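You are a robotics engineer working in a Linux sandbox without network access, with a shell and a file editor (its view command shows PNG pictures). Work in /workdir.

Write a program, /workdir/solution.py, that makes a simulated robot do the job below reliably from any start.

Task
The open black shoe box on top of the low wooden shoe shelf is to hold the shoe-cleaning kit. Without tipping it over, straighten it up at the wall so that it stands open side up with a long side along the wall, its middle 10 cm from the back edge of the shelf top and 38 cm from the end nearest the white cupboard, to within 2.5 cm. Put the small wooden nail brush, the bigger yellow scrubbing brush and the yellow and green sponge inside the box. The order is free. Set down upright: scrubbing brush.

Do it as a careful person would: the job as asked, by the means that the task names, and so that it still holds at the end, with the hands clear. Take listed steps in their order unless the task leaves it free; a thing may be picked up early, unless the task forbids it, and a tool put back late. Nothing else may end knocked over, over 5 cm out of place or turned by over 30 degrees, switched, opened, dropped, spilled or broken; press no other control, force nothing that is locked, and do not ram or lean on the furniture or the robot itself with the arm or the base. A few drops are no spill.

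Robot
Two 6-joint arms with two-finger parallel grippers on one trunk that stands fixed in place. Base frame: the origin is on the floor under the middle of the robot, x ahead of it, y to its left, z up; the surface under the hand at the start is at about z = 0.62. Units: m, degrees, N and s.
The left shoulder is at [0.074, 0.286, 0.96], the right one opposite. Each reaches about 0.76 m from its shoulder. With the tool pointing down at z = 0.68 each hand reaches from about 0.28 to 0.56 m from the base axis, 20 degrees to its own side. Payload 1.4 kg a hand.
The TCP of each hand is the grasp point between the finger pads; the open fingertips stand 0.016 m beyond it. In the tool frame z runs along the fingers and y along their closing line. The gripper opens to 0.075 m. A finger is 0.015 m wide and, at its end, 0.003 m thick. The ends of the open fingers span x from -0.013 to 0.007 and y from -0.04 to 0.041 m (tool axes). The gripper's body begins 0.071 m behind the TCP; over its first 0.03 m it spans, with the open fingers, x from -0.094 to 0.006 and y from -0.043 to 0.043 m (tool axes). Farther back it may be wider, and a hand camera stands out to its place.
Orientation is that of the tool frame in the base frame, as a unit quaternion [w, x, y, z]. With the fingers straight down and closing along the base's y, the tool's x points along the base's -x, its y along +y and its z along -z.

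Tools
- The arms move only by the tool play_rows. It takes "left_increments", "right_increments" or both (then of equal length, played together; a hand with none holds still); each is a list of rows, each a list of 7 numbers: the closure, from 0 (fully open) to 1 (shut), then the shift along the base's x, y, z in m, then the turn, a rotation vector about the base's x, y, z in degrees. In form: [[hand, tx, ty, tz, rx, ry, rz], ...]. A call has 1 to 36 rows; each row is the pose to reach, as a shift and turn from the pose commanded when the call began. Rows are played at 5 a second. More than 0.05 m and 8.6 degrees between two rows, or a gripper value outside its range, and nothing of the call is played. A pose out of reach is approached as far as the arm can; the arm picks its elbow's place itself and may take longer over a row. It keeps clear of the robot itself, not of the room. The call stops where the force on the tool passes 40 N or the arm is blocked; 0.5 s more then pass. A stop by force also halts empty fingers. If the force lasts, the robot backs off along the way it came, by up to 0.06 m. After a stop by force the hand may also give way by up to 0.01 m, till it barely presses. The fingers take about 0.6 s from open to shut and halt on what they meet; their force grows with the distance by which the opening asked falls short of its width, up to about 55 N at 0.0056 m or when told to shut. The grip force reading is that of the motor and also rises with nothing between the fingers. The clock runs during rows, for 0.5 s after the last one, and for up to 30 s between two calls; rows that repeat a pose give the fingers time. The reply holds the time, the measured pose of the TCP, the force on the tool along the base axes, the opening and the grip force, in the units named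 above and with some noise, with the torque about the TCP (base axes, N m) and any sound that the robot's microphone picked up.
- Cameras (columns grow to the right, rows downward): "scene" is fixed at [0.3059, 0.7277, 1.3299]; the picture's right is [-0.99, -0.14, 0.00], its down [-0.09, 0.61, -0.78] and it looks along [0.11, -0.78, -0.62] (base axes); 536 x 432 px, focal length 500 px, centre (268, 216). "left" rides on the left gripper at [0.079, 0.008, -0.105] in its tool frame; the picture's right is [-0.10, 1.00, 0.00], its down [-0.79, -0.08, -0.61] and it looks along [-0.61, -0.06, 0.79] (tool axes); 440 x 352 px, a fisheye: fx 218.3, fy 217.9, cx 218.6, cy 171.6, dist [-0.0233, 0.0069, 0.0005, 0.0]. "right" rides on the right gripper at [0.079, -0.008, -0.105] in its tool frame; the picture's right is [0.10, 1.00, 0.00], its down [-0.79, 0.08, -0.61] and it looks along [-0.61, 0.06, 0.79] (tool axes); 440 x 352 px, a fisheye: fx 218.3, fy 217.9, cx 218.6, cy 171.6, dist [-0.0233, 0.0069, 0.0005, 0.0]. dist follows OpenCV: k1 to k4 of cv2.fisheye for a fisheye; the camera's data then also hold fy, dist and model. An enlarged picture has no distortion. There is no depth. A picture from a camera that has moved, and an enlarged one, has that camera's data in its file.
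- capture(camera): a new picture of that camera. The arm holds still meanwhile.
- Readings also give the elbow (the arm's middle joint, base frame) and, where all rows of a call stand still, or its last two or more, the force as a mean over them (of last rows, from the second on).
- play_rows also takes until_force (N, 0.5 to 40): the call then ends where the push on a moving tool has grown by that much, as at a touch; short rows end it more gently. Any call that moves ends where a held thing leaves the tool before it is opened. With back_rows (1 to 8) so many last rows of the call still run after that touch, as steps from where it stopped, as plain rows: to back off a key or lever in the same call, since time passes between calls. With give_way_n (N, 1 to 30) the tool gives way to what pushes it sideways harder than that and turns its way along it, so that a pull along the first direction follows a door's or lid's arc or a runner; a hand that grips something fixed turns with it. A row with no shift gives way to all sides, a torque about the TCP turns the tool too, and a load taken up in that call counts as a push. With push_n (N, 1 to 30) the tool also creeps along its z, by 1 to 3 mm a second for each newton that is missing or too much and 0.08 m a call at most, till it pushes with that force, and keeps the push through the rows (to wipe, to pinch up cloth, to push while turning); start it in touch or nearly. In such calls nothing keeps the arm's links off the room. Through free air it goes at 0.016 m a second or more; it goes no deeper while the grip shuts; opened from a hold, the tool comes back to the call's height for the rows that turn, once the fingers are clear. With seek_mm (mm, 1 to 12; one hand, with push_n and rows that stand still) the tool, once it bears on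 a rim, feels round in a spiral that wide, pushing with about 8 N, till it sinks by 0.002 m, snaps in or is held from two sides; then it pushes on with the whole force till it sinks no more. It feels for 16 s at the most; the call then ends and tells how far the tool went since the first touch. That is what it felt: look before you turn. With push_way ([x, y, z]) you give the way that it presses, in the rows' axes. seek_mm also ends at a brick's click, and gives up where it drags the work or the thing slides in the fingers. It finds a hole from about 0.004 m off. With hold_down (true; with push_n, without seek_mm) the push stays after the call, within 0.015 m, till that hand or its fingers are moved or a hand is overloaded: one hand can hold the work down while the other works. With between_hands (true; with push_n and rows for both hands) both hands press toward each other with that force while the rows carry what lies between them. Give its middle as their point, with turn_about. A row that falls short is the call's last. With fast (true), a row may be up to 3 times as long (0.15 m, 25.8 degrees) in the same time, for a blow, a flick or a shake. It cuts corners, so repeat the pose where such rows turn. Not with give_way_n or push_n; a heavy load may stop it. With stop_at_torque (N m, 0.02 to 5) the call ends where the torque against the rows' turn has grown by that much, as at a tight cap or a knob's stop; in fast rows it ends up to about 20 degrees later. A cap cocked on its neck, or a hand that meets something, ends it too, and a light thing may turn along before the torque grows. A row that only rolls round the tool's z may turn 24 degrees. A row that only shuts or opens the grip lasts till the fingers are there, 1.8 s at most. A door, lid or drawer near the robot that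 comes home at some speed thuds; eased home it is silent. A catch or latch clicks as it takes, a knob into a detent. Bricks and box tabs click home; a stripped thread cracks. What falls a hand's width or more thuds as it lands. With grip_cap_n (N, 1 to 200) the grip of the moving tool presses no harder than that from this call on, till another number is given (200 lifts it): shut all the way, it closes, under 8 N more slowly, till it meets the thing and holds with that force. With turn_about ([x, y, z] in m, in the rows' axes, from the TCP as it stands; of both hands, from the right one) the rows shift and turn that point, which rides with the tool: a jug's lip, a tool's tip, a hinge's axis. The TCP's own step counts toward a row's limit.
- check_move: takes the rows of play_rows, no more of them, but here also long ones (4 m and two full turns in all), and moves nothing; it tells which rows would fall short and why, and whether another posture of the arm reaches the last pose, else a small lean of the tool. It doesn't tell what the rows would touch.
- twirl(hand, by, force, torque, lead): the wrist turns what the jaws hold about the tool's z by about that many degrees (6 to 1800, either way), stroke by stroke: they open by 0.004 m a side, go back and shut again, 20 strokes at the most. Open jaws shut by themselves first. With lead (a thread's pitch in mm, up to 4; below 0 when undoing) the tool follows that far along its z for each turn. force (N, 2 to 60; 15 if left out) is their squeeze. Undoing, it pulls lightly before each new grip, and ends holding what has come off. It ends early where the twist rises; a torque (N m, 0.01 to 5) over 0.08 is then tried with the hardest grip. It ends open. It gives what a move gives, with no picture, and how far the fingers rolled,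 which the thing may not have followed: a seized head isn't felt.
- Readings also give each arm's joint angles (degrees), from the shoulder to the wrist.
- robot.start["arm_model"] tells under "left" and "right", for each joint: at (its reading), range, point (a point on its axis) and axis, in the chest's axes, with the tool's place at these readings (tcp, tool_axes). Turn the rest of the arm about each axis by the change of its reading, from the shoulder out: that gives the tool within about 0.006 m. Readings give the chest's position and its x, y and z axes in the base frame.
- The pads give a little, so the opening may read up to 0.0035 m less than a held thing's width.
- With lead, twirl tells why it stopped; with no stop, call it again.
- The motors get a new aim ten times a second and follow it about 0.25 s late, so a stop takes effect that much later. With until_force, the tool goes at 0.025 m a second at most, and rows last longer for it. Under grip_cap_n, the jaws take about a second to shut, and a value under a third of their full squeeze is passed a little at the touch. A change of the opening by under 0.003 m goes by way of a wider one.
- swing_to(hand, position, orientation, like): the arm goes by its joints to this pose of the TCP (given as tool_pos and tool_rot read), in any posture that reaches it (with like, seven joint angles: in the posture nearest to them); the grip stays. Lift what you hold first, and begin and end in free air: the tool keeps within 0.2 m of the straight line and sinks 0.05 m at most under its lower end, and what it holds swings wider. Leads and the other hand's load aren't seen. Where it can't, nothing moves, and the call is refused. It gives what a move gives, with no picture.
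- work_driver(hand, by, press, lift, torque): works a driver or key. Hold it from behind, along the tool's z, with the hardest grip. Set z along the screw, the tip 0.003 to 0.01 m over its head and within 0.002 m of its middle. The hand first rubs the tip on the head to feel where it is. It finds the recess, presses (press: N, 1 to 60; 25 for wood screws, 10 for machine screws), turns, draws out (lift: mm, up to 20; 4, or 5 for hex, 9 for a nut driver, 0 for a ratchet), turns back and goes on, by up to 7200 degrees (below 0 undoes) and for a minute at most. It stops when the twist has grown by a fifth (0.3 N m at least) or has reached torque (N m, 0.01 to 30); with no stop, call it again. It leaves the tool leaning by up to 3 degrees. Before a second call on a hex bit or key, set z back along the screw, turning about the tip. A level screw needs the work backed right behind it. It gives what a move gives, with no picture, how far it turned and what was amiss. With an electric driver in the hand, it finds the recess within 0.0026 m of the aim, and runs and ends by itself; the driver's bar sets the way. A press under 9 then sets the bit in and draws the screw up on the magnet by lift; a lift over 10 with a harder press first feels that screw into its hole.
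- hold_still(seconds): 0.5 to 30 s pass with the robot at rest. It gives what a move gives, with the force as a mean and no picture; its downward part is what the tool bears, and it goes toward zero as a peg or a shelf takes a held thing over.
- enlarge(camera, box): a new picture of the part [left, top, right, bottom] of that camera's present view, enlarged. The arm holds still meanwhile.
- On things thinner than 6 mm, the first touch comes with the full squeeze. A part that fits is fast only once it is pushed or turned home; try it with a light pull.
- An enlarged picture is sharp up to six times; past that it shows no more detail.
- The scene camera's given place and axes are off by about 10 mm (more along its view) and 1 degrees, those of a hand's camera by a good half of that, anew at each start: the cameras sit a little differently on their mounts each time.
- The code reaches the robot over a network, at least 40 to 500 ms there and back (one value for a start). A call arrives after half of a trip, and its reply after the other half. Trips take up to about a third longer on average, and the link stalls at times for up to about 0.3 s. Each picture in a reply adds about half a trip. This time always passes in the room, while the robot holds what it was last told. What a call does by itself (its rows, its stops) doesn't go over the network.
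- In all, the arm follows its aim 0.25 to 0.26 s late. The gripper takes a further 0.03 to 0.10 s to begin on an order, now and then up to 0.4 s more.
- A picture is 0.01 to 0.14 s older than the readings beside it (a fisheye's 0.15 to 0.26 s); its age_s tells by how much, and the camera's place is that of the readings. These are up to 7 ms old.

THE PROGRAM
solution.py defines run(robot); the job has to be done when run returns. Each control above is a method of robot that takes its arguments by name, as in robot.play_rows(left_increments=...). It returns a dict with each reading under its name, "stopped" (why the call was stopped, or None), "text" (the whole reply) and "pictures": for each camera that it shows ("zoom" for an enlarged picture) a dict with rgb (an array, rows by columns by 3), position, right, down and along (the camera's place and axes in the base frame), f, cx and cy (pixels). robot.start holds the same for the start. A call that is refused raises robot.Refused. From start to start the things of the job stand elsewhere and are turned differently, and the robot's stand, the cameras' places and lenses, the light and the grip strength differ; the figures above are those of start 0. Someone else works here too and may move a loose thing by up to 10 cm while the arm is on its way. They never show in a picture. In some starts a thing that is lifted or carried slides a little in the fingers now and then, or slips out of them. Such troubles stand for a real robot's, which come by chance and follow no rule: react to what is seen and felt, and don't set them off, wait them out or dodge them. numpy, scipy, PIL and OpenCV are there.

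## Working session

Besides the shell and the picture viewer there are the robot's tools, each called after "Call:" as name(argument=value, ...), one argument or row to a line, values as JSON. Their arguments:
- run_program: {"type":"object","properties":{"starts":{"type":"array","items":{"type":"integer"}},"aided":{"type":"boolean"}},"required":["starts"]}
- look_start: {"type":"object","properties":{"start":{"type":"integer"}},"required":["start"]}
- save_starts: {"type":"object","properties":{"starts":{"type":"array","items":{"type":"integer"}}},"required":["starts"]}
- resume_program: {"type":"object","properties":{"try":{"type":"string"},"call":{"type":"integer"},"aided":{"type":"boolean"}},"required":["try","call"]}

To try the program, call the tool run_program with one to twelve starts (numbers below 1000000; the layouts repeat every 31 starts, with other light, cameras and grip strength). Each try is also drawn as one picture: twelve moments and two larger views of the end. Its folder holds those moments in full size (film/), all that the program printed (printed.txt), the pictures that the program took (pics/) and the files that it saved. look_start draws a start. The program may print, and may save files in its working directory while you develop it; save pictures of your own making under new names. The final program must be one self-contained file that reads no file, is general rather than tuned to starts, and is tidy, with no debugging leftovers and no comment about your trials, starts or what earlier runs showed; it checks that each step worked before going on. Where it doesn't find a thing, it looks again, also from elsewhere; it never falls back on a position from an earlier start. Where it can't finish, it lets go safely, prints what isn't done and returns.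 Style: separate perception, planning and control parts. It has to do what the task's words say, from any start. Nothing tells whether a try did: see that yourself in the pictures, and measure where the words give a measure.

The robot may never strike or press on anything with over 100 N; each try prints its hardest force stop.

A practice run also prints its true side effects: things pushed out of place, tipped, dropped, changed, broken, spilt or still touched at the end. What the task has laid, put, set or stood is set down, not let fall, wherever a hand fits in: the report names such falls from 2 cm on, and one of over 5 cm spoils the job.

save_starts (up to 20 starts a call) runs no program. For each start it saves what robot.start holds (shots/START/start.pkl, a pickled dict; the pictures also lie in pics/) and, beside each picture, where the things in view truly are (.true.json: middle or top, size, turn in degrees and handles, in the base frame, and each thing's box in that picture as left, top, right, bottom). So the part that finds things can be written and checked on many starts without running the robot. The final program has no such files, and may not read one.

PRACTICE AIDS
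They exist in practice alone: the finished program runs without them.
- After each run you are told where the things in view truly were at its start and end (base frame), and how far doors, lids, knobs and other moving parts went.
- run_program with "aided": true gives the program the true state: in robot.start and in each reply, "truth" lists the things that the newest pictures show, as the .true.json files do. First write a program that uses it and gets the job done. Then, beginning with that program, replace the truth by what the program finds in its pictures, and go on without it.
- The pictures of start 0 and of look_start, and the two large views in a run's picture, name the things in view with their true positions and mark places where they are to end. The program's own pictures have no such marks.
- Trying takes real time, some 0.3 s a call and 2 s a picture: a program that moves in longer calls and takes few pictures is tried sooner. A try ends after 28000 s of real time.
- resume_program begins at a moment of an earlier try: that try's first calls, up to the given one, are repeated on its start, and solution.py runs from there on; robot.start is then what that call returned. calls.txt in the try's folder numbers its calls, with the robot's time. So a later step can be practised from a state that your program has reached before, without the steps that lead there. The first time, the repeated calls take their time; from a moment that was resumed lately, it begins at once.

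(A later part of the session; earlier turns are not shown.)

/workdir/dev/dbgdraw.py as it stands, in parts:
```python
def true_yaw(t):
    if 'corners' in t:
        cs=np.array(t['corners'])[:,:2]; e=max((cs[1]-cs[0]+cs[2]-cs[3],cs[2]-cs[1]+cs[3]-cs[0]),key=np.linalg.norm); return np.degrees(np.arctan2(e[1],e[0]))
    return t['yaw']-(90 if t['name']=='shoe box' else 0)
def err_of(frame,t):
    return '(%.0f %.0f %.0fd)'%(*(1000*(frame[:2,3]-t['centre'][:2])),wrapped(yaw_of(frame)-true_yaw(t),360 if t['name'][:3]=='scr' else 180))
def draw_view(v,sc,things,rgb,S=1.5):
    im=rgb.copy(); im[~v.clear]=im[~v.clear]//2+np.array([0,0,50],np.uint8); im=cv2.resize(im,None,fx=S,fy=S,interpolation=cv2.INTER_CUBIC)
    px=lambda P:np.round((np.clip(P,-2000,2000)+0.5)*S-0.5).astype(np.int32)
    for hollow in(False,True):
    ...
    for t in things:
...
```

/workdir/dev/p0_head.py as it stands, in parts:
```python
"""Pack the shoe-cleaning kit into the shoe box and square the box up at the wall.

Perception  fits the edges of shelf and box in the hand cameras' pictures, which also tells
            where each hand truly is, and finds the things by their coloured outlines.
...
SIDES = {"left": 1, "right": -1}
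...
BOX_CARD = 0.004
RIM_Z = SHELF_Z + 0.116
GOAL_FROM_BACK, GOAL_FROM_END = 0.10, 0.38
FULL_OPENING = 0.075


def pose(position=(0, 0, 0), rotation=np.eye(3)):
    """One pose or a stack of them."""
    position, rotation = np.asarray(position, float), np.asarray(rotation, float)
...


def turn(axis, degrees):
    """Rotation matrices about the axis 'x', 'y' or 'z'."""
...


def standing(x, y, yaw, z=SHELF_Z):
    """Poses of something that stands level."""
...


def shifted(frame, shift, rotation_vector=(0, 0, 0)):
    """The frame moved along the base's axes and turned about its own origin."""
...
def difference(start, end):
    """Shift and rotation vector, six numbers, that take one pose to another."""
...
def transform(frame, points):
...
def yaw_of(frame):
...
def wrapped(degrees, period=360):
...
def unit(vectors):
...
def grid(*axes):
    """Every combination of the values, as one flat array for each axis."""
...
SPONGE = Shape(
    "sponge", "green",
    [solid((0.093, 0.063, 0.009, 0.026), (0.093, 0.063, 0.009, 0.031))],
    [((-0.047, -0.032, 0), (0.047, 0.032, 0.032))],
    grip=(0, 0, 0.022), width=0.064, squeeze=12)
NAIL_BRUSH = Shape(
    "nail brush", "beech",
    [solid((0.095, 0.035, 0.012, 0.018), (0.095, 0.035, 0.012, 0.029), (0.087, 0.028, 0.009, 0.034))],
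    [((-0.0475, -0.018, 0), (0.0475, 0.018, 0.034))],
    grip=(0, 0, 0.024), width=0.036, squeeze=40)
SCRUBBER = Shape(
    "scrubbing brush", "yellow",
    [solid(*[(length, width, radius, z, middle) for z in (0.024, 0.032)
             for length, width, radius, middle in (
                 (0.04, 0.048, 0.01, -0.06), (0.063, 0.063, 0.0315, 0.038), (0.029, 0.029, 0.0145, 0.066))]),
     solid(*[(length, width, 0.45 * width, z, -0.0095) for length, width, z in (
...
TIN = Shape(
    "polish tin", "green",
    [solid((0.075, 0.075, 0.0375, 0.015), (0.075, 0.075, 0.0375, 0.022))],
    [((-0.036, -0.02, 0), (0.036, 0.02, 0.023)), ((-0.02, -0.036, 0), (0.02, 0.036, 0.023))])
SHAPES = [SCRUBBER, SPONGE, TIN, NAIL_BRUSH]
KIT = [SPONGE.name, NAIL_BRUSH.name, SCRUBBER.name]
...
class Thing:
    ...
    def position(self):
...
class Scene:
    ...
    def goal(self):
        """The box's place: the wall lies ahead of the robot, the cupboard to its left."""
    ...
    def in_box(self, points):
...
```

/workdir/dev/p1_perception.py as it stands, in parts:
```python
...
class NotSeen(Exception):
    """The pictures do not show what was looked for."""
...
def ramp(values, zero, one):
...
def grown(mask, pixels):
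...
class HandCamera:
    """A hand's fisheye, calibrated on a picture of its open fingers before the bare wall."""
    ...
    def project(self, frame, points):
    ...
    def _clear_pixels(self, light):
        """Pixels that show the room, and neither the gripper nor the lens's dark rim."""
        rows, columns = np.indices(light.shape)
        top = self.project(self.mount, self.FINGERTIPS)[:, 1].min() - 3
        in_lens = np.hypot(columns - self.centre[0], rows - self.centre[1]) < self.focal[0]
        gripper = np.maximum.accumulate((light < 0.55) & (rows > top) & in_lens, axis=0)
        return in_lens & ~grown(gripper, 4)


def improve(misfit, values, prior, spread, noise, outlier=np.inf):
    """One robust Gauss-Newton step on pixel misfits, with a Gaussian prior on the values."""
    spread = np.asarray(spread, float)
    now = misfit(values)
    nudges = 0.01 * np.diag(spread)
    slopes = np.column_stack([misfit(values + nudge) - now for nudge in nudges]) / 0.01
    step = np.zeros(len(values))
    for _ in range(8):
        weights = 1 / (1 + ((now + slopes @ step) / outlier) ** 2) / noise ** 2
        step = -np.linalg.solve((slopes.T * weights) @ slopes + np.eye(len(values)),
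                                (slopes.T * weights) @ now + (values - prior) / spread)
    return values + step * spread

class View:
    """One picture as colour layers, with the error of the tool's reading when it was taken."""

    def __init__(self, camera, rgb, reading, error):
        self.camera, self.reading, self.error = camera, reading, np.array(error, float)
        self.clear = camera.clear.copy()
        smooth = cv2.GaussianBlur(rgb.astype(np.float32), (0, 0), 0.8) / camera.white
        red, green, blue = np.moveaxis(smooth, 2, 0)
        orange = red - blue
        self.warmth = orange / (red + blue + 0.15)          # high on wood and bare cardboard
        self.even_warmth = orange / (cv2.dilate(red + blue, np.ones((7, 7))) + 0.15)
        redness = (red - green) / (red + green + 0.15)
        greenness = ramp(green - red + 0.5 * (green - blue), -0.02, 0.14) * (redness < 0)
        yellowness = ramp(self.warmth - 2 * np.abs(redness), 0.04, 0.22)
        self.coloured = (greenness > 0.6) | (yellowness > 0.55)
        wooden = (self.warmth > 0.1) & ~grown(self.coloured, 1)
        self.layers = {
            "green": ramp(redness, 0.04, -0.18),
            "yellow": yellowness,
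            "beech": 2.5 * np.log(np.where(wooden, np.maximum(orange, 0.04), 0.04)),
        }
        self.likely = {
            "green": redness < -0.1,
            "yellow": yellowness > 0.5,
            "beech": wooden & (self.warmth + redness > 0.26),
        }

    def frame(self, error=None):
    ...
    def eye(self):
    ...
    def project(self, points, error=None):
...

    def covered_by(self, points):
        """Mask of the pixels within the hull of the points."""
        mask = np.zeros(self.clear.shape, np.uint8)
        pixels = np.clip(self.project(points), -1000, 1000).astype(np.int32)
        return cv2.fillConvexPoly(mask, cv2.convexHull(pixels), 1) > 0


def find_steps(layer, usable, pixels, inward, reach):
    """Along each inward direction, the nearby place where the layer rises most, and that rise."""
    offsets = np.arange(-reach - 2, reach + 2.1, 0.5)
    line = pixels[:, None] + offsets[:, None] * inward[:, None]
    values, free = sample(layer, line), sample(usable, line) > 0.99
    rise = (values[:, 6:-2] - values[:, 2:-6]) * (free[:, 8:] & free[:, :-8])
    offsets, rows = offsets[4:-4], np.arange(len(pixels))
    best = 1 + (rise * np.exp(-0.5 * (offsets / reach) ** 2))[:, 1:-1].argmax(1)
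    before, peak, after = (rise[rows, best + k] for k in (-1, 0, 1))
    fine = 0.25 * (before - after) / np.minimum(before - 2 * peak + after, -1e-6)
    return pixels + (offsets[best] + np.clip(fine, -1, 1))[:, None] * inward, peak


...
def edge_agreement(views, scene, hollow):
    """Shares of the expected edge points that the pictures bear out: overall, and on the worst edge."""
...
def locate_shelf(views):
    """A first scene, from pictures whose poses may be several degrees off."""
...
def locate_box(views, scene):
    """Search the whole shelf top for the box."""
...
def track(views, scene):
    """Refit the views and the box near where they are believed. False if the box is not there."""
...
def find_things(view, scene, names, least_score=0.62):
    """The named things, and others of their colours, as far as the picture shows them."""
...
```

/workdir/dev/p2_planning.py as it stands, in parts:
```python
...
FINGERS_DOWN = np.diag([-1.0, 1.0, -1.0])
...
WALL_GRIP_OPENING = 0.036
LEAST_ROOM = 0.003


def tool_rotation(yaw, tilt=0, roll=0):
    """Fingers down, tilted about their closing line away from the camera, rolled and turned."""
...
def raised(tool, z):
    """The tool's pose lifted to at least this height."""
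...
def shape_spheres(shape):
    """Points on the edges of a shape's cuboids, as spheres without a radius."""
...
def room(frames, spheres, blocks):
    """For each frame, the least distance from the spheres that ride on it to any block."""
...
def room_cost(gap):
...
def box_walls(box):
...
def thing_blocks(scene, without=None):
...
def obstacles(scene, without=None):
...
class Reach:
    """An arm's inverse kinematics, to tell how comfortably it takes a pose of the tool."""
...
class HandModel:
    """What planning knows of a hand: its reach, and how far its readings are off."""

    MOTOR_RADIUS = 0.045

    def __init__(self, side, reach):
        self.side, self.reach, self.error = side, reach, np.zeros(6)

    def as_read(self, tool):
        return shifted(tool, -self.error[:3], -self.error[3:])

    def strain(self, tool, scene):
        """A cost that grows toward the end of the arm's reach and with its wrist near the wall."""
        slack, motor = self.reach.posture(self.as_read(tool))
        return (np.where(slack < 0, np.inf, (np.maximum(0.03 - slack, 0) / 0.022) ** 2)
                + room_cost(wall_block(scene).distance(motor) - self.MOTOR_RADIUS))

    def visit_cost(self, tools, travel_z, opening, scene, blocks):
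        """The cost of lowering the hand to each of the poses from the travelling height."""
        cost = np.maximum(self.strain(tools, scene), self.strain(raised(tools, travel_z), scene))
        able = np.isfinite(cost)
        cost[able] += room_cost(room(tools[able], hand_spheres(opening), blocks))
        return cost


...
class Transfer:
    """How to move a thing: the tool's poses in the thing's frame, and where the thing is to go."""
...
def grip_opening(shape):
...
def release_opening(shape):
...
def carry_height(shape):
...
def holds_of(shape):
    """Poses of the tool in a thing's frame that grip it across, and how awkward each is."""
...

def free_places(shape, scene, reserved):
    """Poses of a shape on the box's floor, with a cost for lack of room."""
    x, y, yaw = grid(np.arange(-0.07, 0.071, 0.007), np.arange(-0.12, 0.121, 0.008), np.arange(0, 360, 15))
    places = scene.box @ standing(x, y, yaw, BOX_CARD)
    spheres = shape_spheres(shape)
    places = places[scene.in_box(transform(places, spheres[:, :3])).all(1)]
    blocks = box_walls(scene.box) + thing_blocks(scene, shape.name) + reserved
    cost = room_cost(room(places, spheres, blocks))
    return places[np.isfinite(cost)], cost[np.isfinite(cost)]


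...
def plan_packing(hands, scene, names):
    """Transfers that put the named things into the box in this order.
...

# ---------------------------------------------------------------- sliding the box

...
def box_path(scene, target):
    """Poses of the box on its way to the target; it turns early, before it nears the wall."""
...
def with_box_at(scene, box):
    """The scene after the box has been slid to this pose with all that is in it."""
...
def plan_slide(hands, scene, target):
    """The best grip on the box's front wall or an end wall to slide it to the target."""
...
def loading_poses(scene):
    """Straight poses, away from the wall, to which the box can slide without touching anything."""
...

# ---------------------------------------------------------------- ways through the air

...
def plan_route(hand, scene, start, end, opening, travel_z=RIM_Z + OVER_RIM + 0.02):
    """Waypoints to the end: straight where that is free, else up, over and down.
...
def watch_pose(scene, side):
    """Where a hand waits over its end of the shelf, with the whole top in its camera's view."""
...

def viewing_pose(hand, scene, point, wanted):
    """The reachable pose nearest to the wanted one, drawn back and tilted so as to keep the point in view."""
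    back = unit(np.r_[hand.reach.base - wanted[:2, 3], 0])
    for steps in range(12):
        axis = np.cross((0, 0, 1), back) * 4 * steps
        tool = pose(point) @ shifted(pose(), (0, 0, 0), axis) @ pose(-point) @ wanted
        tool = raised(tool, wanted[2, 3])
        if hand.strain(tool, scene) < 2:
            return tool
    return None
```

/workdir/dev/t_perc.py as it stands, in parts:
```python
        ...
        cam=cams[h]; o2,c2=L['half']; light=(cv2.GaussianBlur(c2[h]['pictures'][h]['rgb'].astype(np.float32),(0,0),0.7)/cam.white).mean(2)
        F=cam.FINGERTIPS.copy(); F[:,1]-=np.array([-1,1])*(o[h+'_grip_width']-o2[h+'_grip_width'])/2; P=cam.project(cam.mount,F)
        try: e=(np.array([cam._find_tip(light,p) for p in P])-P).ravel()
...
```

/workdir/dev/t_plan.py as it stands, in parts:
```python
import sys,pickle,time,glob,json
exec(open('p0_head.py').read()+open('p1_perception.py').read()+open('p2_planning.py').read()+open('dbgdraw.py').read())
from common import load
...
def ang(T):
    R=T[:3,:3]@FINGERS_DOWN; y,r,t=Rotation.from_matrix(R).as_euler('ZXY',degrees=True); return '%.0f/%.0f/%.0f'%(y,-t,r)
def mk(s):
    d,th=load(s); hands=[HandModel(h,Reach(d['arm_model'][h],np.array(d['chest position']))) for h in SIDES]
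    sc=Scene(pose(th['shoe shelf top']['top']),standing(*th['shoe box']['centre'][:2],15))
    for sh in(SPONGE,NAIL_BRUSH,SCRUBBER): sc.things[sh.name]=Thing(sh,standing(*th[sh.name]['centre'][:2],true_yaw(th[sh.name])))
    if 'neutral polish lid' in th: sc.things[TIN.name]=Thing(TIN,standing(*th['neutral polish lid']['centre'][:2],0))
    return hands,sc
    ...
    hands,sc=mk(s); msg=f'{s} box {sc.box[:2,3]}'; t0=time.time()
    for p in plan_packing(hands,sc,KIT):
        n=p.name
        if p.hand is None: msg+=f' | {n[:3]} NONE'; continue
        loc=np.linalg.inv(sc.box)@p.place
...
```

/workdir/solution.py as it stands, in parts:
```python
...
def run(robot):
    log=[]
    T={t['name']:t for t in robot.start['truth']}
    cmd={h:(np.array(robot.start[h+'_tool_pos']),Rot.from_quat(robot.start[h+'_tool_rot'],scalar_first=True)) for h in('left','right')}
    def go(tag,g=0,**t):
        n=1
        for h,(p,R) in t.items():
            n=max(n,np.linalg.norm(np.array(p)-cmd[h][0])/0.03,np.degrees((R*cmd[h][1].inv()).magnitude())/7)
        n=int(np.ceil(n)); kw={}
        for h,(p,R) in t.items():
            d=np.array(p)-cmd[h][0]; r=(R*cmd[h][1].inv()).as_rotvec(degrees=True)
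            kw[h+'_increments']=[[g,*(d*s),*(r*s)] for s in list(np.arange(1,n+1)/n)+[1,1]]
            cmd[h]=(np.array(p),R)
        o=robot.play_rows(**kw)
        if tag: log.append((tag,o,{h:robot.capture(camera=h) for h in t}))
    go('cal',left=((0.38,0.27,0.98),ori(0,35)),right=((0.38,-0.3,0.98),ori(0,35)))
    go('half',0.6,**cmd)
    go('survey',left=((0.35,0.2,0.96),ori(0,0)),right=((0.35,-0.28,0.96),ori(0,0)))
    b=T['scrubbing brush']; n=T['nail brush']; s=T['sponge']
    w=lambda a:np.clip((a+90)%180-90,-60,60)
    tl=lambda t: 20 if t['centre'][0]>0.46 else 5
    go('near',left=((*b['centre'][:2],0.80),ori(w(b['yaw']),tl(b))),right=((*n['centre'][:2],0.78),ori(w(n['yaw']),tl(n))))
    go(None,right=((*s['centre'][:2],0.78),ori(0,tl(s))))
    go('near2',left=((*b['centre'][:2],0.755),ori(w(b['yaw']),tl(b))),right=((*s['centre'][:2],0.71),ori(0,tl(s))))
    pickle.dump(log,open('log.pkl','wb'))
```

```bash
cd /workdir/dev; python - <<'E'
s=open('p2_planning.py').read()
a=s.index('def free_places'); b=s.index('# ---------------------------------------------------------------- sliding the box')
s=s[:a]+'''def berths(scene, name):
    """A thing's own place in the box, either way round."""
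    return scene.box @ standing(*BERTHS[name], np.array([90, -90]), BOX_CARD)


def floor_places(scene, shape):
    """Poses of a shape all over the box's floor."""
    x, y, yaw = grid(np.arange(-0.07, 0.071, 0.007), np.arange(-0.12, 0.121, 0.008), np.arange(0, 360, 15))
    places = scene.box @ standing(x, y, yaw, BOX_CARD)
    return places[scene.in_box(transform(places, shape_spheres(shape)[:, :3])).all(1)]


def crowding(scene, name, places, later):
    """A cost for lack of room at each place, and for taking room from the things that come later."""
    spheres = shape_spheres(scene.things[name].shape)
    reserved = [block for other in later
                for block in replace(scene.things[other], frame=berths(scene, other)[0]).blocks()]
    return (room_cost(room(places, spheres, box_walls(scene.box) + thing_blocks(scene, name)))
            + 5 * ramp(room(places, spheres, reserved), 0.018, -0.005) ** 2)


def best_places(hand, shape, scene, holds, places, cost):
    """For each hold the best of the places, and its cost with that of taking the hand there."""
    order = np.argsort(cost)[:np.isfinite(cost).sum()]
    blocks = obstacles(scene, shape.name)
    chosen, costs = np.zeros_like(holds), np.full(len(holds), np.inf)
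    for k, hold in enumerate(holds):
        for part in np.array_split(order, 1 + len(order) // 150):
            if len(part) == 0 or cost[part[0]] > min(costs[k], costs.min() + 2):
                break
            total = cost[part] + hand.visit_cost(places[part] @ hold, carry_height(shape),
                                                 release_opening(shape), scene, blocks)
            if total.min() < costs[k]:
                chosen[k], costs[k] = places[part[total.argmin()]], total.min()
    return chosen, costs


def plan_transfer(hands, scene, name, places, later=()):
    """The best way to put a thing at one of the places; its cost is infinite if there is none.

    A flat thing may be put down with the hand leaning a little differently than it took it.
    """
    thing = scene.things[name]
    shape = thing.shape
    holds, awkward = holds_of(shape)
    cosines = (np.einsum("aij,bij->ab", holds[:, :3, :3], holds[:, :3, :3]) - 1) / 2
    slant = np.degrees(np.arccos(np.clip(cosines, -1, 1)))
    slant_cost = np.where(slant > (1 if name == SCRUBBER.name else 19), np.inf, (slant / 12) ** 2)
    cost = crowding(scene, name, places, later)
    best = Transfer(None, name, None, None, None, np.inf)
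    for hand in hands:
        taking = awkward + hand.visit_cost(thing.frame @ holds, carry_height(shape),
                                           grip_opening(shape), scene, obstacles(scene, name))
        pairs = taking[:, None] + slant_cost
        puts = np.flatnonzero(pairs.min(0) < min(best.cost, taking.min() + 4))
        chosen, putting = best_places(hand, shape, scene, holds[puts], places, cost)
        for put, place, total in zip(puts, chosen, putting + pairs.min(0)[puts]):
            if total < best.cost:
                best = Transfer(hand, name, holds[pairs[:, put].argmin()], holds[put], place, total)
    return best


def packing_cost(hands, scene, names):
    """How hard it is to put the named things into their berths, with the box where it is."""
    scene, total = replace(scene, things=dict(scene.things)), 0
    for name in names:
        total += min(plan_transfer(hands, scene, name, berths(scene, name)).cost, 10)
        scene.things[name] = replace(scene.things[name], frame=berths(scene, name)[0])
    return total


'''+s[b:]
s=s.replace('LEAST_ROOM = 0.003\n','''LEAST_ROOM = 0.003
BERTHS = {SPONGE.name: (0, -0.088), NAIL_BRUSH.name: (-0.028, 0.024), SCRUBBER.name: (0.035, 0.056)}
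''')
s=s.replace('''# ---------------------------------------------------------------- ways through the air''','''def plan_loading_pose(hands, scene, names):
    """A pose at which the box is much easier to fill than where it stands, or None."""
    best, least = None, packing_cost(hands, scene, names) - 2
    for target in loading_poses(scene):
        cost = (packing_cost(hands, with_box_at(scene, target), names) + plan_slide(hands, scene, target).cost
                + 3 * np.linalg.norm(target[:3, 3] - scene.box[:3, 3]))
        if cost < least:
            best, least = target, cost
    return best


# ---------------------------------------------------------------- ways through the air''')
open('p2_planning.py','w').write(s)
s=open('t_plan.py').read()
s=s.replace("""    for p in plan_packing(hands,sc,KIT):
        n=p.name
""","""    lp=plan_loading_pose(hands,sc,KIT); msg+=f' {packing_cost(hands,sc,KIT):.1f}'
    if lp is not None: sc=with_box_at(sc,lp); msg+=f' -> {lp[:2,3]} {packing_cost(hands,sc,KIT):.1f}'
    for i,n in enumerate(KIT):
        p=plan_transfer(hands,sc,n,floor_places(sc,sc.things[n].shape),KIT[i+1:])
""")
open('t_plan.py','w').write(s)
E
python t_plan.py
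```

```text
0 box [ 0.413 -0.026] 0.9 | spo r 0.3 -61/-16/0>90/-16/0 (-1,-9) g17,22 | nai r 0.4 -22/-8/0>90/-8/0 (-3,2) g18,16 | scr l 0.3 -36/8/0>-90/8/0 (4,6) g14,18 | t=4.0
1 box [0.462 0.088] 2.7 | spo r 1.5 -63/-8/-9>90/-8/-18 (1,-9) g17,14 | nai r 0.8 -3/32/0>90/32/0 (-3,2) g18,16 | scr l 0.3 -0/8/0>-90/8/0 (4,6) g14,18 | t=6.9
2 box [ 0.36  -0.023] 3.3 | spo r 1.0 36/-8/9>90/-8/9 (-3,-9) g17,13 | nai r 0.9 -0/-8/9>90/-8/9 (-4,2) g18,19 | scr l 1.3 10/32/0>-90/32/0 (4,6) g15,11 | t=3.3
3 box [ 0.457 -0.001] 1.3 | spo r 0.5 53/-16/0>90/-16/0 (-1,-9) g17,18 | nai r 0.3 -10/8/0>90/8/0 (-3,3) g26,16 | scr l 0.4 17/16/0>-90/16/0 (4,6) g14,18 | t=4.3
4 box [ 0.425 -0.044] 2.4 | spo r 0.4 16/-16/0>90/-16/0 (0,-9) g17,22 | nai r 1.5 -9/-8/9>90/-8/9 (-3,2) g18,19 | scr l 0.3 -19/8/0>-90/8/0 (4,6) g15,18 | t=3.0
5 box [ 0.389 -0.022] 0.9 | spo r 0.3 -89/-16/0>90/-16/0 (-1,-9) g17,22 | nai r 0.5 -106/-8/0>90/-8/0 (-3,2) g18,16 | scr l 0.3 -0/8/0>-90/8/0 (4,6) g14,18 | t=4.9
6 box [0.514 0.067] 8.4 -> [0.475 0.067] 3.5 | spo r 2.6 -61/8/9>0/8/9 (-3,-7) g17,7 | nai r 0.6 -22/32/0>90/32/0 (-3,3) g25,16 | scr l 0.4 -25/16/0>-90/16/0 (4,6) g14,18 | t=4.0
7 box [0.431 0.063] 1.5 | spo r 0.9 -8/-16/-9>90/-16/-9 (0,-9) g17,21 | nai r 0.4 -6/16/0>90/16/0 (-3,2) g18,16 | scr l 0.3 -0/8/0>-90/8/0 (4,6) g14,18 | t=3.4
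8 box [ 0.458 -0.025] 1.2 | spo r 0.3 -89/-16/0>90/-16/0 (-1,-9) g17,22 | nai r 0.5 10/16/9>90/16/9 (-3,3) g26,18 | scr l 0.3 2/16/0>-90/16/0 (4,6) g15,18 | t=3.9
9 box [0.481 0.054] 4.6 | spo r 1.4 46/-8/-9>90/-8/-9 (-1,-9) g17,13 | nai r 2.7 122/16/0>90/24/0 (-3,2) g18,16 | scr l 0.4 -17/16/0>-90/16/0 (4,6) g14,18 | t=3.9
10 box [0.533 0.037] 8.7 -> [0.475 0.037] 2.0 | spo r 1.0 -103/-8/-9>90/-8/-9 (-1,-9) g17,13 | nai r 0.6 31/24/0>90/24/0 (-3,3) g26,16 | scr l 0.5 7/16/0>-90/16/0 (4,6) g14,18 | t=4.4
11 box [ 0.418 -0.036] 1.2 | spo r 0.3 -51/-16/0>90/-16/0 (-1,-9) g17,22 | nai r 0.4 -0/8/9>90/8/9 (-3,5) g39,19 | scr l 0.4 -2/16/0>-90/16/0 (4,6) g15,18 | t=3.5
12 box [0.497 0.091] 7.8 -> [0.475 0.091] 3.5 | spo r 2.4 -77/8/-9>90/8/-18 (1,-9) g17,9 | nai r 0.9 -4/32/0>90/32/0 (-3,2) g18,16 | scr l 0.3 -15/8/0>-90/8/0 (4,6) g14,18 | t=6.0
13 box [0.443 0.08 ] 1.9 | spo r 1.0 16/-8/-9>90/-8/-9 (-1,-9) g17,13 | nai r 0.6 67/24/0>90/24/0 (-3,2) g18,16 | scr l 0.3 11/8/0>-90/8/0 (4,6) g14,18 | t=4.4
14 box [0.543 0.05 ] 11.2 -> [0.475 0.05 ] 2.4 | spo r 1.3 -38/-8/-9>90/-8/-9 (-1,-9) g17,13 | nai r 0.6 65/24/0>90/24/0 (-3,2) g18,16 | scr l 0.4 -0/16/0>-90/16/0 (4,6) g14,18 | t=3.5
15 box [0.433 0.008] 1.8 | spo r 1.0 -52/-8/9>90/-8/9 (-3,-9) g17,13 | nai r 0.3 -40/8/0>90/8/0 (-3,3) g26,16 | scr l 0.3 5/8/0>-90/8/0 (4,6) g14,18 | t=4.7
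16 box [ 0.444 -0.008] 1.0 | spo r 0.3 -56/-16/0>90/-16/0 (-1,-9) g17,22 | nai r 0.4 82/24/0>90/24/0 (-3,3) g26,16 | scr l 0.3 13/8/0>-90/8/0 (4,6) g14,18 | t=5.7
17 box [0.41  0.018] 0.8 | spo r 0.3 -96/-16/0>90/-16/0 (-1,-9) g17,22 | nai r 0.3 -57/8/0>90/8/0 (-3,3) g26,16 | scr l 0.3 2/8/0>-90/8/0 (4,6) g14,18 | t=7.7
18 box [0.476 0.011] 1.6 | spo r 1.0 -59/-16/0>90/-16/-9 (0,-9) g17,21 | nai r 0.4 -43/16/0>90/16/0 (-3,3) g26,16 | scr l 0.4 5/16/0>-90/16/0 (4,6) g14,18 | t=6.3
19 box [0.502 0.007] 2.3 | spo r 1.0 -16/-8/-9>90/-8/-9 (-1,-9) g17,13 | nai r 0.6 -51/32/0>90/32/0 (-3,3) g26,16 | scr l 0.7 6/16/9>-90/16/9 (4,6) g15,19 | t=3.9
```

```bash
cd /workdir/dev; python - <<'E'
s=open('p2_planning.py').read()
a=s.index('def viewing_pose')
s=s[:a]+'''def best_pose(hand, scene, tools, dislike):
    """Of several poses for the open hand, the one with the least dislike, strain and lack of room."""
    cost = dislike + hand.visit_cost(tools, 0, FULL_OPENING, scene, obstacles(scene))
    return tools[np.minimum(cost, 1000 - tools[:, 2, 3]).argmin()]


def hover_pose(hand, scene, grip):
    """A pose over a grip, drawn back toward the camera so that it sees what lies there."""
    back, up = grid(np.arange(-0.02, 0.061, 0.01), np.arange(0.05, 0.171, 0.02))
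    toward_camera = unit(grip[:3, 0] * (1, 1, 0))
    tools = shifted(grip, back[:, None] * toward_camera + up[:, None] * (0, 0, 1))
    wanted = up * (0.35 - grip[:3, 2] @ toward_camera)
    return best_pose(hand, scene, tools, 20 * np.abs(back - wanted) + 15 * up)


def lookout_pose(hand, scene, point):
    """A pose from which the hand's camera looks steeply down at a point on the shelf."""
    x, y, tilt = grid(np.arange(-0.2, 0.11, 0.025), np.arange(-0.15, 0.16, 0.05), (-20, -10, 0, 10, 20))
    tools = pose(np.c_[point[0] + x, point[1] + y, np.full(len(x), RIM_Z + 0.09)], tool_rotation(0, tilt))
    cameras = tools @ hand.camera.mount
    sight = unit(point - cameras[:, :3, 3])
    off_axis = np.linalg.norm(sight - unit(cameras[:, :3, 2] - 0.3 * cameras[:, :3, 1]), axis=1)
    return best_pose(hand, scene, tools, 10 * (sight[:, :2] ** 2).sum(1) + 10 * off_axis ** 2)


'''
s=s.replace('''        self.side, self.reach, self.error = side, reach, np.zeros(6)''','''        self.side, self.reach = side, reach
        self.error, self.camera = np.zeros(6), None''').replace("its reach, and how far its readings are off","its reach, its camera, and how far its readings are off")
open('p2_planning.py','w').write(s)

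s=open('p1_perception.py').read()
s=s.replace('''    def __init__(self, camera, rgb, reading, error):
        self.camera, self.reading, self.error = camera, reading, np.array(error, float)
        self.clear = camera.clear.copy()
''','''    def __init__(self, camera, rgb, reading, error, opening=FULL_OPENING):
        self.camera, self.reading, self.error = camera, reading, np.array(error, float)
        self.clear = camera.clear_at(opening)
''')
s=s.replace('''        return in_lens & ~grown(gripper, 4)
''','''        return in_lens & ~grown(gripper, 4)

    def covered_by(self, points):
        """Mask of the pixels within the hull of points that are given in the tool frame."""
        mask = np.zeros(self.clear.shape, np.uint8)
        pixels = np.clip(self.project(self.mount, points), -1000, 1000).astype(np.int32)
        return cv2.fillConvexPoly(mask, cv2.convexHull(pixels), 1) > 0

    def clear_at(self, opening):
        """The pixels that are sure to show the room when the fingers are this far apart."""
        if opening > FULL_OPENING - 0.002:
            return self.clear
        finger = FINGER + (0, opening / 2, 0)
        return self.clear & ~grown(self.covered_by(finger) | self.covered_by(finger * (1, -1, 1)), 5)
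''')
a=s.index('''    def covered_by(self, points):
        """Mask of the pixels within the hull of the points."""'''); b=s.index('def find_steps')
s=s[:a].rstrip()+'\n\n\n'+s[b:]
open('p1_perception.py','w').write(s)
s=open('p0_head.py').read()
s=s.replace('''FULL_OPENING = 0.075
''','''FULL_OPENING = 0.075
FINGER = np.array([(x, y, z) for x, thickness, z in (       # a shut finger's corners in the tool frame
    (0.007, 0.003, 0.016), (-0.013, 0.003, 0.016), (0.007, 0.023, -0.06), (-0.094, 0.018, -0.066))
    for y in (0, thickness)])
''')
open('p0_head.py','w').write(s)
E
cat > p3_control.py <<'E'
# ======================================================================================
# Control
# ======================================================================================

ROW_LENGTH, ROW_TURN, ROWS_PER_CALL = 0.035, 7.0, 23
TOUCH_FORCE = 8


class Setback(Exception):
    """A step did not work out, and the job has to go on from a fresh look."""


def paced(poses, pace):
    """One pose for each row along a chain of poses, starting and ending gently."""
    steps = np.array([difference(start, end) for start, end in zip(poses, poses[1:])])
    rows = np.maximum(np.linalg.norm(steps[:, :3], axis=1) / ROW_LENGTH,
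                      np.linalg.norm(steps[:, 3:], axis=1) / ROW_TURN) / pace
    marks = np.r_[0, np.cumsum(rows + 1e-9)]
    rising = np.arange(1, np.ceil(marks[-1]) + 3)
    strides = np.minimum(np.minimum(rising, rising[::-1]), 3)
    progress = np.interp(np.cumsum(strides) / strides.sum() * marks[-1], marks, np.arange(len(marks)))
    legs = np.minimum(progress.astype(int), len(steps) - 1)
    return [shifted(poses[leg], *np.split((at - leg) * steps[leg], 2)) for leg, at in zip(legs, progress)]


def apart(first, second):
    """How far two level poses are from each other: a length, and an angle up to a half turn."""
    return (np.linalg.norm(first[:2, 3] - second[:2, 3]), abs(wrapped(yaw_of(first) - yaw_of(second), 180)))


class Arm(HandModel):
    """One arm. Its rows are reckoned from its readings, so each move makes up for the last one's lag."""

    def __init__(self, robot, side, readings):
        super().__init__(side, Reach(readings["arm_model"][side], np.array(readings["chest position"])))
        self.robot, self.readings = robot, readings
        self.opening = FULL_OPENING
        self.load = None            # the held thing, in the tool frame

    @property
    def reading(self):
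        w, x, y, z = self.readings[f"{self.side}_tool_rot"]
        return pose(self.readings[f"{self.side}_tool_pos"], Rotation.from_quat((x, y, z, w)).as_matrix())

    @property
    def tool(self):
        return shifted(self.reading, self.error[:3], self.error[3:])

    @property
    def width(self):
        return self.readings[f"{self.side}_grip_width"]

    def play(self, steps, **options):
        """Play the steps with the present opening; returns why the call stopped early, if it did."""
        closure = 1 - self.opening / FULL_OPENING
        rows = [[float(value) for value in (closure, *step)] for step in steps]
        reply = self.robot.play_rows(**{f"{self.side}_increments": rows}, **options)
        self.readings.update(reply)
        return reply["stopped"]

    def follow(self, waypoints, pace=1.0, **options):
        poses = [self.reading] + [self.as_read(tool) for tool in waypoints]
        poses = poses[:1] + paced(poses, pace)
        for first in range(0, len(poses) - 1, ROWS_PER_CALL):
            steps = [difference(poses[first], tool) for tool in poses[first + 1:first + 1 + ROWS_PER_CALL]]
            stopped = self.play(steps + steps[-1:], **options)
            if stopped:
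                return stopped
        return None

    def move(self, waypoints, pace=1.0, **options):
        """Follow the waypoints through what should be free air."""
        stopped = self.follow(waypoints, pace, **options)
        if stopped:
            raise Setback(f"the {self.side} arm was stopped: {stopped}")

    def settle(self, target, tolerance=0.0015):
        """Move to a nearby pose until the readings agree with it."""
        for _ in range(4):
            off = difference(self.tool, target)
            if np.linalg.norm(off[:3] * (1, 1, 0.4)) < tolerance and np.linalg.norm(off[3:]) < 1.5:
                return
            self.move([target], pace=0.6)

    def set_opening(self, opening, **options):
        self.opening = opening
        self.play(np.zeros((3, 6)), **options)

    def picture(self):
        return self.robot.capture(camera=self.side)["pictures"][self.side]

    def view(self):
        return View(self.camera, self.picture()["rgb"], self.reading, self.error, self.width)


class Job:
    """Looks, does the next thing that is not done, and looks again."""

    def __init__(self, robot):
        readings = dict(robot.start)
        self.arms = [Arm(robot, side, readings) for side in SIDES]
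        self.scene = None
        self.may_fetch_box = True

    # ------------------------------------------------------------ looking

    def begin(self):
        for arm in self.arms:
            arm.move([pose((0.38, 0.28 * SIDES[arm.side], 0.98), tool_rotation(0, 35))])
            arm.camera = HandCamera(arm.picture(), arm.reading)
            arm.move([pose((0.35, 0.24 * SIDES[arm.side] - 0.04, 0.96), tool_rotation(0))])
        views = [arm.view() for arm in self.arms]
        self.scene = locate_shelf(views)
        for arm, view in zip(self.arms, views):
            arm.error = view.error

    def look(self, arms, need_box=False):
        """Take pictures, and correct the hands and the box by them."""
        views = [arm.view() for arm in arms]
        for arm, view in zip(arms, views):
            if arm.load:
                corners = transform(arm.load.frame, shape_spheres(arm.load.shape)[:, :3])
                view.clear = view.clear & ~grown(arm.camera.covered_by(corners), 8)
        seen = replace(self.scene)
        if not track(views, seen):
            if need_box:
                locate_box(views, seen)
            else:
                seen.box = self.scene.box
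        self.scene = with_box_at(self.scene, seen.box)
        for arm, view in zip(arms, views):
            arm.error = view.error
        return views

    def notice(self, views, names):
        """Note where the pictures show the named things; returns the names of those they show."""
        found = [thing for view in views for thing in find_things(view, self.scene, names).values()]
        best = {thing.shape.name: thing for thing in sorted(found, key=lambda thing: thing.score)}
        self.scene.things.update(best)
        return set(best)

    def packed(self, name):
        return name in self.scene.things and self.scene.in_box(self.scene.things[name].position)

    def survey(self):
        for arm in self.arms:
            self.travel(arm, watch_pose(self.scene, arm.side))
        views = self.look(self.arms, need_box=True)
        wanted = [shape.name for shape in SHAPES if not self.packed(shape.name)]
        missing = set(wanted) - self.notice(views, wanted) - {TIN.name}
        if missing:
            raise NotSeen(", ".join(missing))

    def confirm(self, arm, name, expected):
        """Look at a thing from near by; it has to be about where it is expected."""
        if name not in self.notice(self.look([arm]), [name]):
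            raise Setback(f"the {name} is not in view")
        thing = self.scene.things[name]
        shift, twist = apart(thing.frame, expected)
        if shift > 0.015 or twist > 10:
            raise Setback(f"the {name} has moved")
        if abs(wrapped(yaw_of(thing.frame) - yaw_of(expected))) > 90:
            thing.frame = thing.frame @ standing(0, 0, 180, 0)
        return thing

    # ------------------------------------------------------------ moving things

    def travel(self, arm, end, **options):
        if np.any(np.abs(difference(arm.tool, end)) > np.repeat((0.012, 4), 3)):
            arm.move(plan_route(arm, self.scene, arm.tool, end, arm.width, **options))

    def take(self, plan):
        arm, thing = plan.hand, self.scene.things[plan.name]
        shape, planned = thing.shape, thing.frame
        self.travel(arm, hover_pose(arm, self.scene, planned @ plan.take))
        thing = self.confirm(arm, plan.name, planned)
        over = (0, 0, shape.height + 0.03 - plan.take[2, 3])
        arm.opening = grip_opening(shape)
        arm.move([shifted(thing.frame @ plan.take, over)], pace=0.5)
        thing = self.confirm(arm, plan.name, planned)
        arm.settle(shifted(thing.frame @ plan.take, np.subtract(over, (0, 0, 0.005))))
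        arm.move([thing.frame @ plan.take], pace=0.3, until_force=12)
        self.look([arm])
        arm.set_opening(0, grip_cap_n=shape.squeeze)
        if abs(arm.width - shape.width) > 0.4 * shape.width:
            raise Setback(f"the grip on the {plan.name} failed")
        held = np.linalg.inv(arm.tool) @ thing.frame
        arm.load = replace(self.scene.things.pop(plan.name), frame=held)
        self.look([arm])

    def put(self, plan):
        arm, shape = plan.hand, plan.hand.load.shape
        berth = np.linalg.inv(self.scene.box) @ plan.place
        height = carry_height(shape)
        arm.move([raised(arm.tool, height)], pace=0.7)
        self.look([arm])
        self.travel(arm, raised(plan.place @ plan.put, height), travel_z=height)
        self.look([arm], need_box=True)
        target = self.scene.box @ berth @ plan.put
        arm.settle(raised(target, height - 0.015), tolerance=0.003)
        arm.move([shifted(target, (0, 0, 0.03))], pace=0.5)
        self.look([arm])
        arm.follow([shifted(target, (0, 0, -0.003))], pace=0.2, until_force=TOUCH_FORCE)
        self.look([arm])
        arm.set_opening(release_opening(shape))
        self.scene.things[plan.name], arm.load = replace(arm.load, frame=self.scene.box @ berth), None
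        arm.move([raised(arm.tool, height)], pace=0.7)
        arm.set_opening(FULL_OPENING)
        self.notice(self.look([arm]), [plan.name])

    def slide_box(self, target):
        plan = plan_slide(self.arms, self.scene, target)
        if not np.isfinite(plan.cost):
            raise Setback("no hand can slide the box")
        arm, planned = plan.hand, self.scene.box
        over = RIM_Z + 0.04
        self.travel(arm, raised(planned @ plan.hold, over + 0.02))
        self.look([arm], need_box=True)
        shift, twist = apart(self.scene.box, planned)
        if shift > 0.015 or twist > 6:
            raise Setback("the box has moved")
        arm.opening = WALL_GRIP_OPENING
        arm.settle(raised(self.scene.box @ plan.hold, over - 0.005))
        arm.move([self.scene.box @ plan.hold], pace=0.3, until_force=12)
        arm.settle(self.scene.box @ plan.hold)
        arm.set_opening(0, grip_cap_n=40)
        self.look([arm])
        hold = np.linalg.inv(self.scene.box) @ arm.tool
        arm.move(box_path(self.scene, target)[1:] @ hold, pace=0.3)
        arm.settle(target @ hold)
        self.scene = with_box_at(self.scene, target)
        self.look([arm])
        arm.set_opening(WALL_GRIP_OPENING)
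        arm.move([raised(arm.tool, over + 0.02)], pace=0.7)
        arm.opening = FULL_OPENING

    def let_go(self):
        for arm in self.arms:
            arm.load = None
            if arm.opening < FULL_OPENING:
                arm.set_opening(min(FULL_OPENING, arm.width + 0.014))
                arm.follow([raised(arm.tool, RIM_Z + 0.06)], pace=0.7)
                arm.set_opening(FULL_OPENING)

    # ------------------------------------------------------------ the whole job

    def undone(self):
        shift, twist = apart(self.scene.box, self.scene.goal())
        return [name for name in KIT if not self.packed(name)] + ["box"] * int(shift > 0.01 or twist > 3)

    def do_next(self):
        name, *later = self.undone()
        if name == "box":
            return self.slide_box(self.scene.goal())
        later = [other for other in later if other in KIT]
        if self.may_fetch_box:
            self.may_fetch_box = False
            target = plan_loading_pose(self.arms, self.scene, [name] + later)
            if target is not None:
                return self.slide_box(target)
        plan = plan_transfer(self.arms, self.scene, name, floor_places(self.scene, self.scene.things[name].shape), later)
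        if plan.hand is None:
            raise Setback(f"no hand can put the {name} into the box")
        self.take(plan)
        self.put(plan)

    def carry_out(self):
        self.begin()
        for _ in range(10):
            try:
                self.survey()
                if not self.undone():
                    print("Done.")
                    return
                self.do_next()
            except (Setback, NotSeen) as trouble:
                print(f"{type(trouble).__name__}: {trouble}")
                self.let_go()
                if isinstance(trouble, NotSeen):
                    return


def run(robot):
    Job(robot).carry_out()
E
cat > tail.py <<'E'


# ---- development recorder
import pickle, sys, time, traceback
np.set_printoptions(precision=1, suppress=True, linewidth=200)
_L = dict(log=[], views=[], truth={}, n=0, job=None)
def _log(*a): _L['log'].append(' '.join(map(str, a)))
def _where():
    return '>'.join(f.name for f in traceback.extract_stack() if f.name in Job.__dict__ and f.name not in ('carry_out', 'do_next'))
def _ang(T):
    y, r, t = Rotation.from_matrix(T[:3, :3] @ FINGERS_DOWN).as_euler('ZXY', degrees=True); return '%.0f/%.0f/%.0f' % (y, -t, r)
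class _Rec:
    def __init__(s, r): s.r = r; s.start = r.start; s.Refused = r.Refused; s.truth(r.start)
    def truth(s, o):
        for t in o.get('truth') or []:
            if not (t['name'] == 'shoe box' and 'top' in t): _L['truth'][t['name']] = t
    def __getattr__(s, n):
        def f(**k):
            o = getattr(s.r, n)(**k); _L['n'] += 1; s.truth(o)
            if n == 'play_rows':
                h = 'left' if 'left_increments' in k else 'right'; rows = k[h + '_increments']
                T = pose(o[h + '_tool_pos'], Rotation.from_quat(o[h + '_tool_rot'], scalar_first=True).as_matrix())
                _log(f"#{_L['n']} {o['time_s']:.0f}s {_where()} {h[0]} n{len(rows)} g{rows[-1][0]:.2f}", ' '.join(f'{a[:5]}={b}' for a, b in k.items() if 'incr' not in a),
                     'p(%.0f %.0f %.0f)' % tuple(1000 * T[:3, 3]), _ang(T), 'F(%.0f %.0f %.0f)' % tuple(o[h + '_force']), 'w%.1f/%.0f' % (1000 * o[h + '_grip_width'], o[h + '_grip_force']),
                     o['stopped'] or '', ' '.join(l for l in o['text'].split('\n') if 'sound' in l.lower() or 'heard' in l.lower()))
            if n == 'capture': _L['rgb'] = o['pictures'][k['camera']]['rgb']
            return o
        return f
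_view0, _look0, _notice0, _run0 = Arm.view, Job.look, Job.notice, run
def _view(arm):
    v = _view0(arm); v.rec = dict(n=_L['n'], side=arm.side, where=_where(), rgb=_L['rgb'], reading=arm.reading, error0=arm.error.copy(), width=arm.width, truth=dict(_L['truth']),
        load=arm.load and (SHAPES.index(arm.load.shape), arm.load.frame.copy()), found=[])
    sc = _L['job'].scene
    if sc: v.rec.update(shelf=sc.shelf, box0=sc.box, things={n: (SHAPES.index(t.shape), t.frame) for n, t in sc.things.items()})
    _L['views'].append(v.rec); return v
def _fix(sc):
    T = _L['truth']; return pose(T['shoe shelf top']['top']) @ np.linalg.inv(sc.shelf) if 'shoe shelf top' in T else np.eye(4)
def _look(job, arms, *a, **k):
    vs = _look0(job, arms, *a, **k); sc = job.scene; T = _L['truth']
    for v, arm in zip(vs, arms): v.rec.update(error=v.error.copy(), box=sc.box, load1=arm.load and (SHAPES.index(arm.load.shape), arm.load.frame.copy()))
    _log(f"  #{_L['n']} look", *['e(%.0f %.0f %.0f|%.1f %.1f %.1f)' % (*(1000 * v.error[:3]), *v.error[3:]) for v in vs], 'agree %.2f %.2f' % edge_agreement(vs, sc, True),
         'box', err_of(_fix(sc) @ sc.box, T['shoe box']) if 'shoe box' in T else '(%.0f %.0f %.0fd)' % (*(1000 * sc.box[:2, 3]), yaw_of(sc.box)))
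    return vs
def _notice(job, views, names, *a, **k):
    got = _notice0(job, views, names, *a, **k); sc = job.scene; T = _L['truth']
    for v in views: v.rec['found'] = [(SHAPES.index(sc.things[n].shape), sc.things[n].frame) for n in got]
    _L['log'][-1] += ''.join(f" | {n[:3]}{SHAPES.index(sc.things[n].shape)} {sc.things[n].score:.2f} " + (err_of(_fix(sc) @ sc.things[n].frame, T[n]) if n in T else '(%.0f %.0f %.0fd)' % (*(1000 * sc.things[n].position[:2]), yaw_of(sc.things[n].frame))) for n in sorted(got)) + ''.join(f' | {n[:3]} MISSING' for n in set(names) - got)
    return got
Arm.view, Job.look, Job.notice = _view, _look, _notice
_init0 = Job.__init__
def _init(job, robot): _init0(job, robot); _L['job'] = job
Job.__init__ = _init
_print = print
def print(*a): _log('PRINT', *a); _print(*[str(x)[:150] for x in a])
def run(robot):
    try: _run0(_Rec(robot))
    except Exception: _log(traceback.format_exc()); _print(traceback.format_exc()[-400:])
    finally:
        open('log.txt', 'w').write('\n'.join(_L['log']) + '\n')
        pickle.dump(dict(views=_L['views'], cams={a.side: a.camera and a.camera.__dict__ for a in _L['job'].arms}), open('views.pkl', 'wb'))
E
cat > build.sh <<'E'
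#!/bin/bash
cd /workdir/dev
if [ "$1" = final ]; then cat p0_head.py p1_perception.py p2_planning.py p3_control.py > ../solution.py
else (cat p0_head.py p1_perception.py p2_planning.py p3_control.py; echo; cat dbgdraw.py $@ tail.py) > ../solution.py; fi
python -c "import ast;ast.parse(open('/workdir/solution.py').read())"; wc -l ../solution.py
E
chmod +x build.sh; ./build.sh; python -m pyflakes ../solution.py 2>&1 | head
```

```text
1433 ../solution.py
python3.13: No module named pyflakes
```

Call:
run_program(
  starts=[0],
  aided=true,
)

```text
start 0: the program ran to its end; ended at 84 s after 56 calls; force stops 0; side effects: sponge tipped; sponge was dropped, not set down; sponge was let fall 5 cm into its place; picture: runs/005_start0/film.png
truly, at the start (base frame, m): shoe box middle [0.413, -0.026, 0.678], turned 105.0 degrees; shoe shelf top top [0.475, -0.05, 0.62], turned -90.0 degrees; nail brush middle [0.36, -0.266, 0.637], turned -22.0 degrees; shoe box top [0.413, -0.026, 0.624], turned 105.0 degrees; scrubbing brush middle [0.448, 0.248, 0.662], turned 144.0 degrees; sponge middle [0.415, -0.375, 0.636]
truly, at the end (base frame, m): shoe box middle [0.416, -0.057, 0.678], turned 108.0 degrees; shoe shelf top top [0.475, -0.05, 0.62], turned -90.0 degrees; nail brush middle [0.36, -0.266, 0.637], turned -22.0 degrees; shoe box top [0.416, -0.057, 0.624], turned 108.0 degrees; scrubbing brush middle [0.448, 0.248, 0.662], turned 144.0 degrees; sponge middle [0.432, -0.129, 0.64]; neutral polish lid middle [0.538, -0.37, 0.639], turned 0.0 degrees; neutral shoe polish tin middle [0.538, -0.37, 0.63], turned 0.0 degrees
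truly, parts that move: pedal bin lid turns from 0 (shut) to 94 (open) degrees: -0 at the start, -0 to -0 on the way, -0 at the end
Setback: no hand can put the nail brush into the box
Setback: no hand can put the nail brush into the box
Setback: no hand can put the nail brush into the box
Setback: no hand can put the nail brush into the box
Setback: no hand can put the nail brush into the box
Setback: no hand can put the nail brush into the box
Setback: no hand can put the nail brush into the box
Setback: no hand can put the nail brush into the box
Setback: no hand can put the nail brush into the box
```

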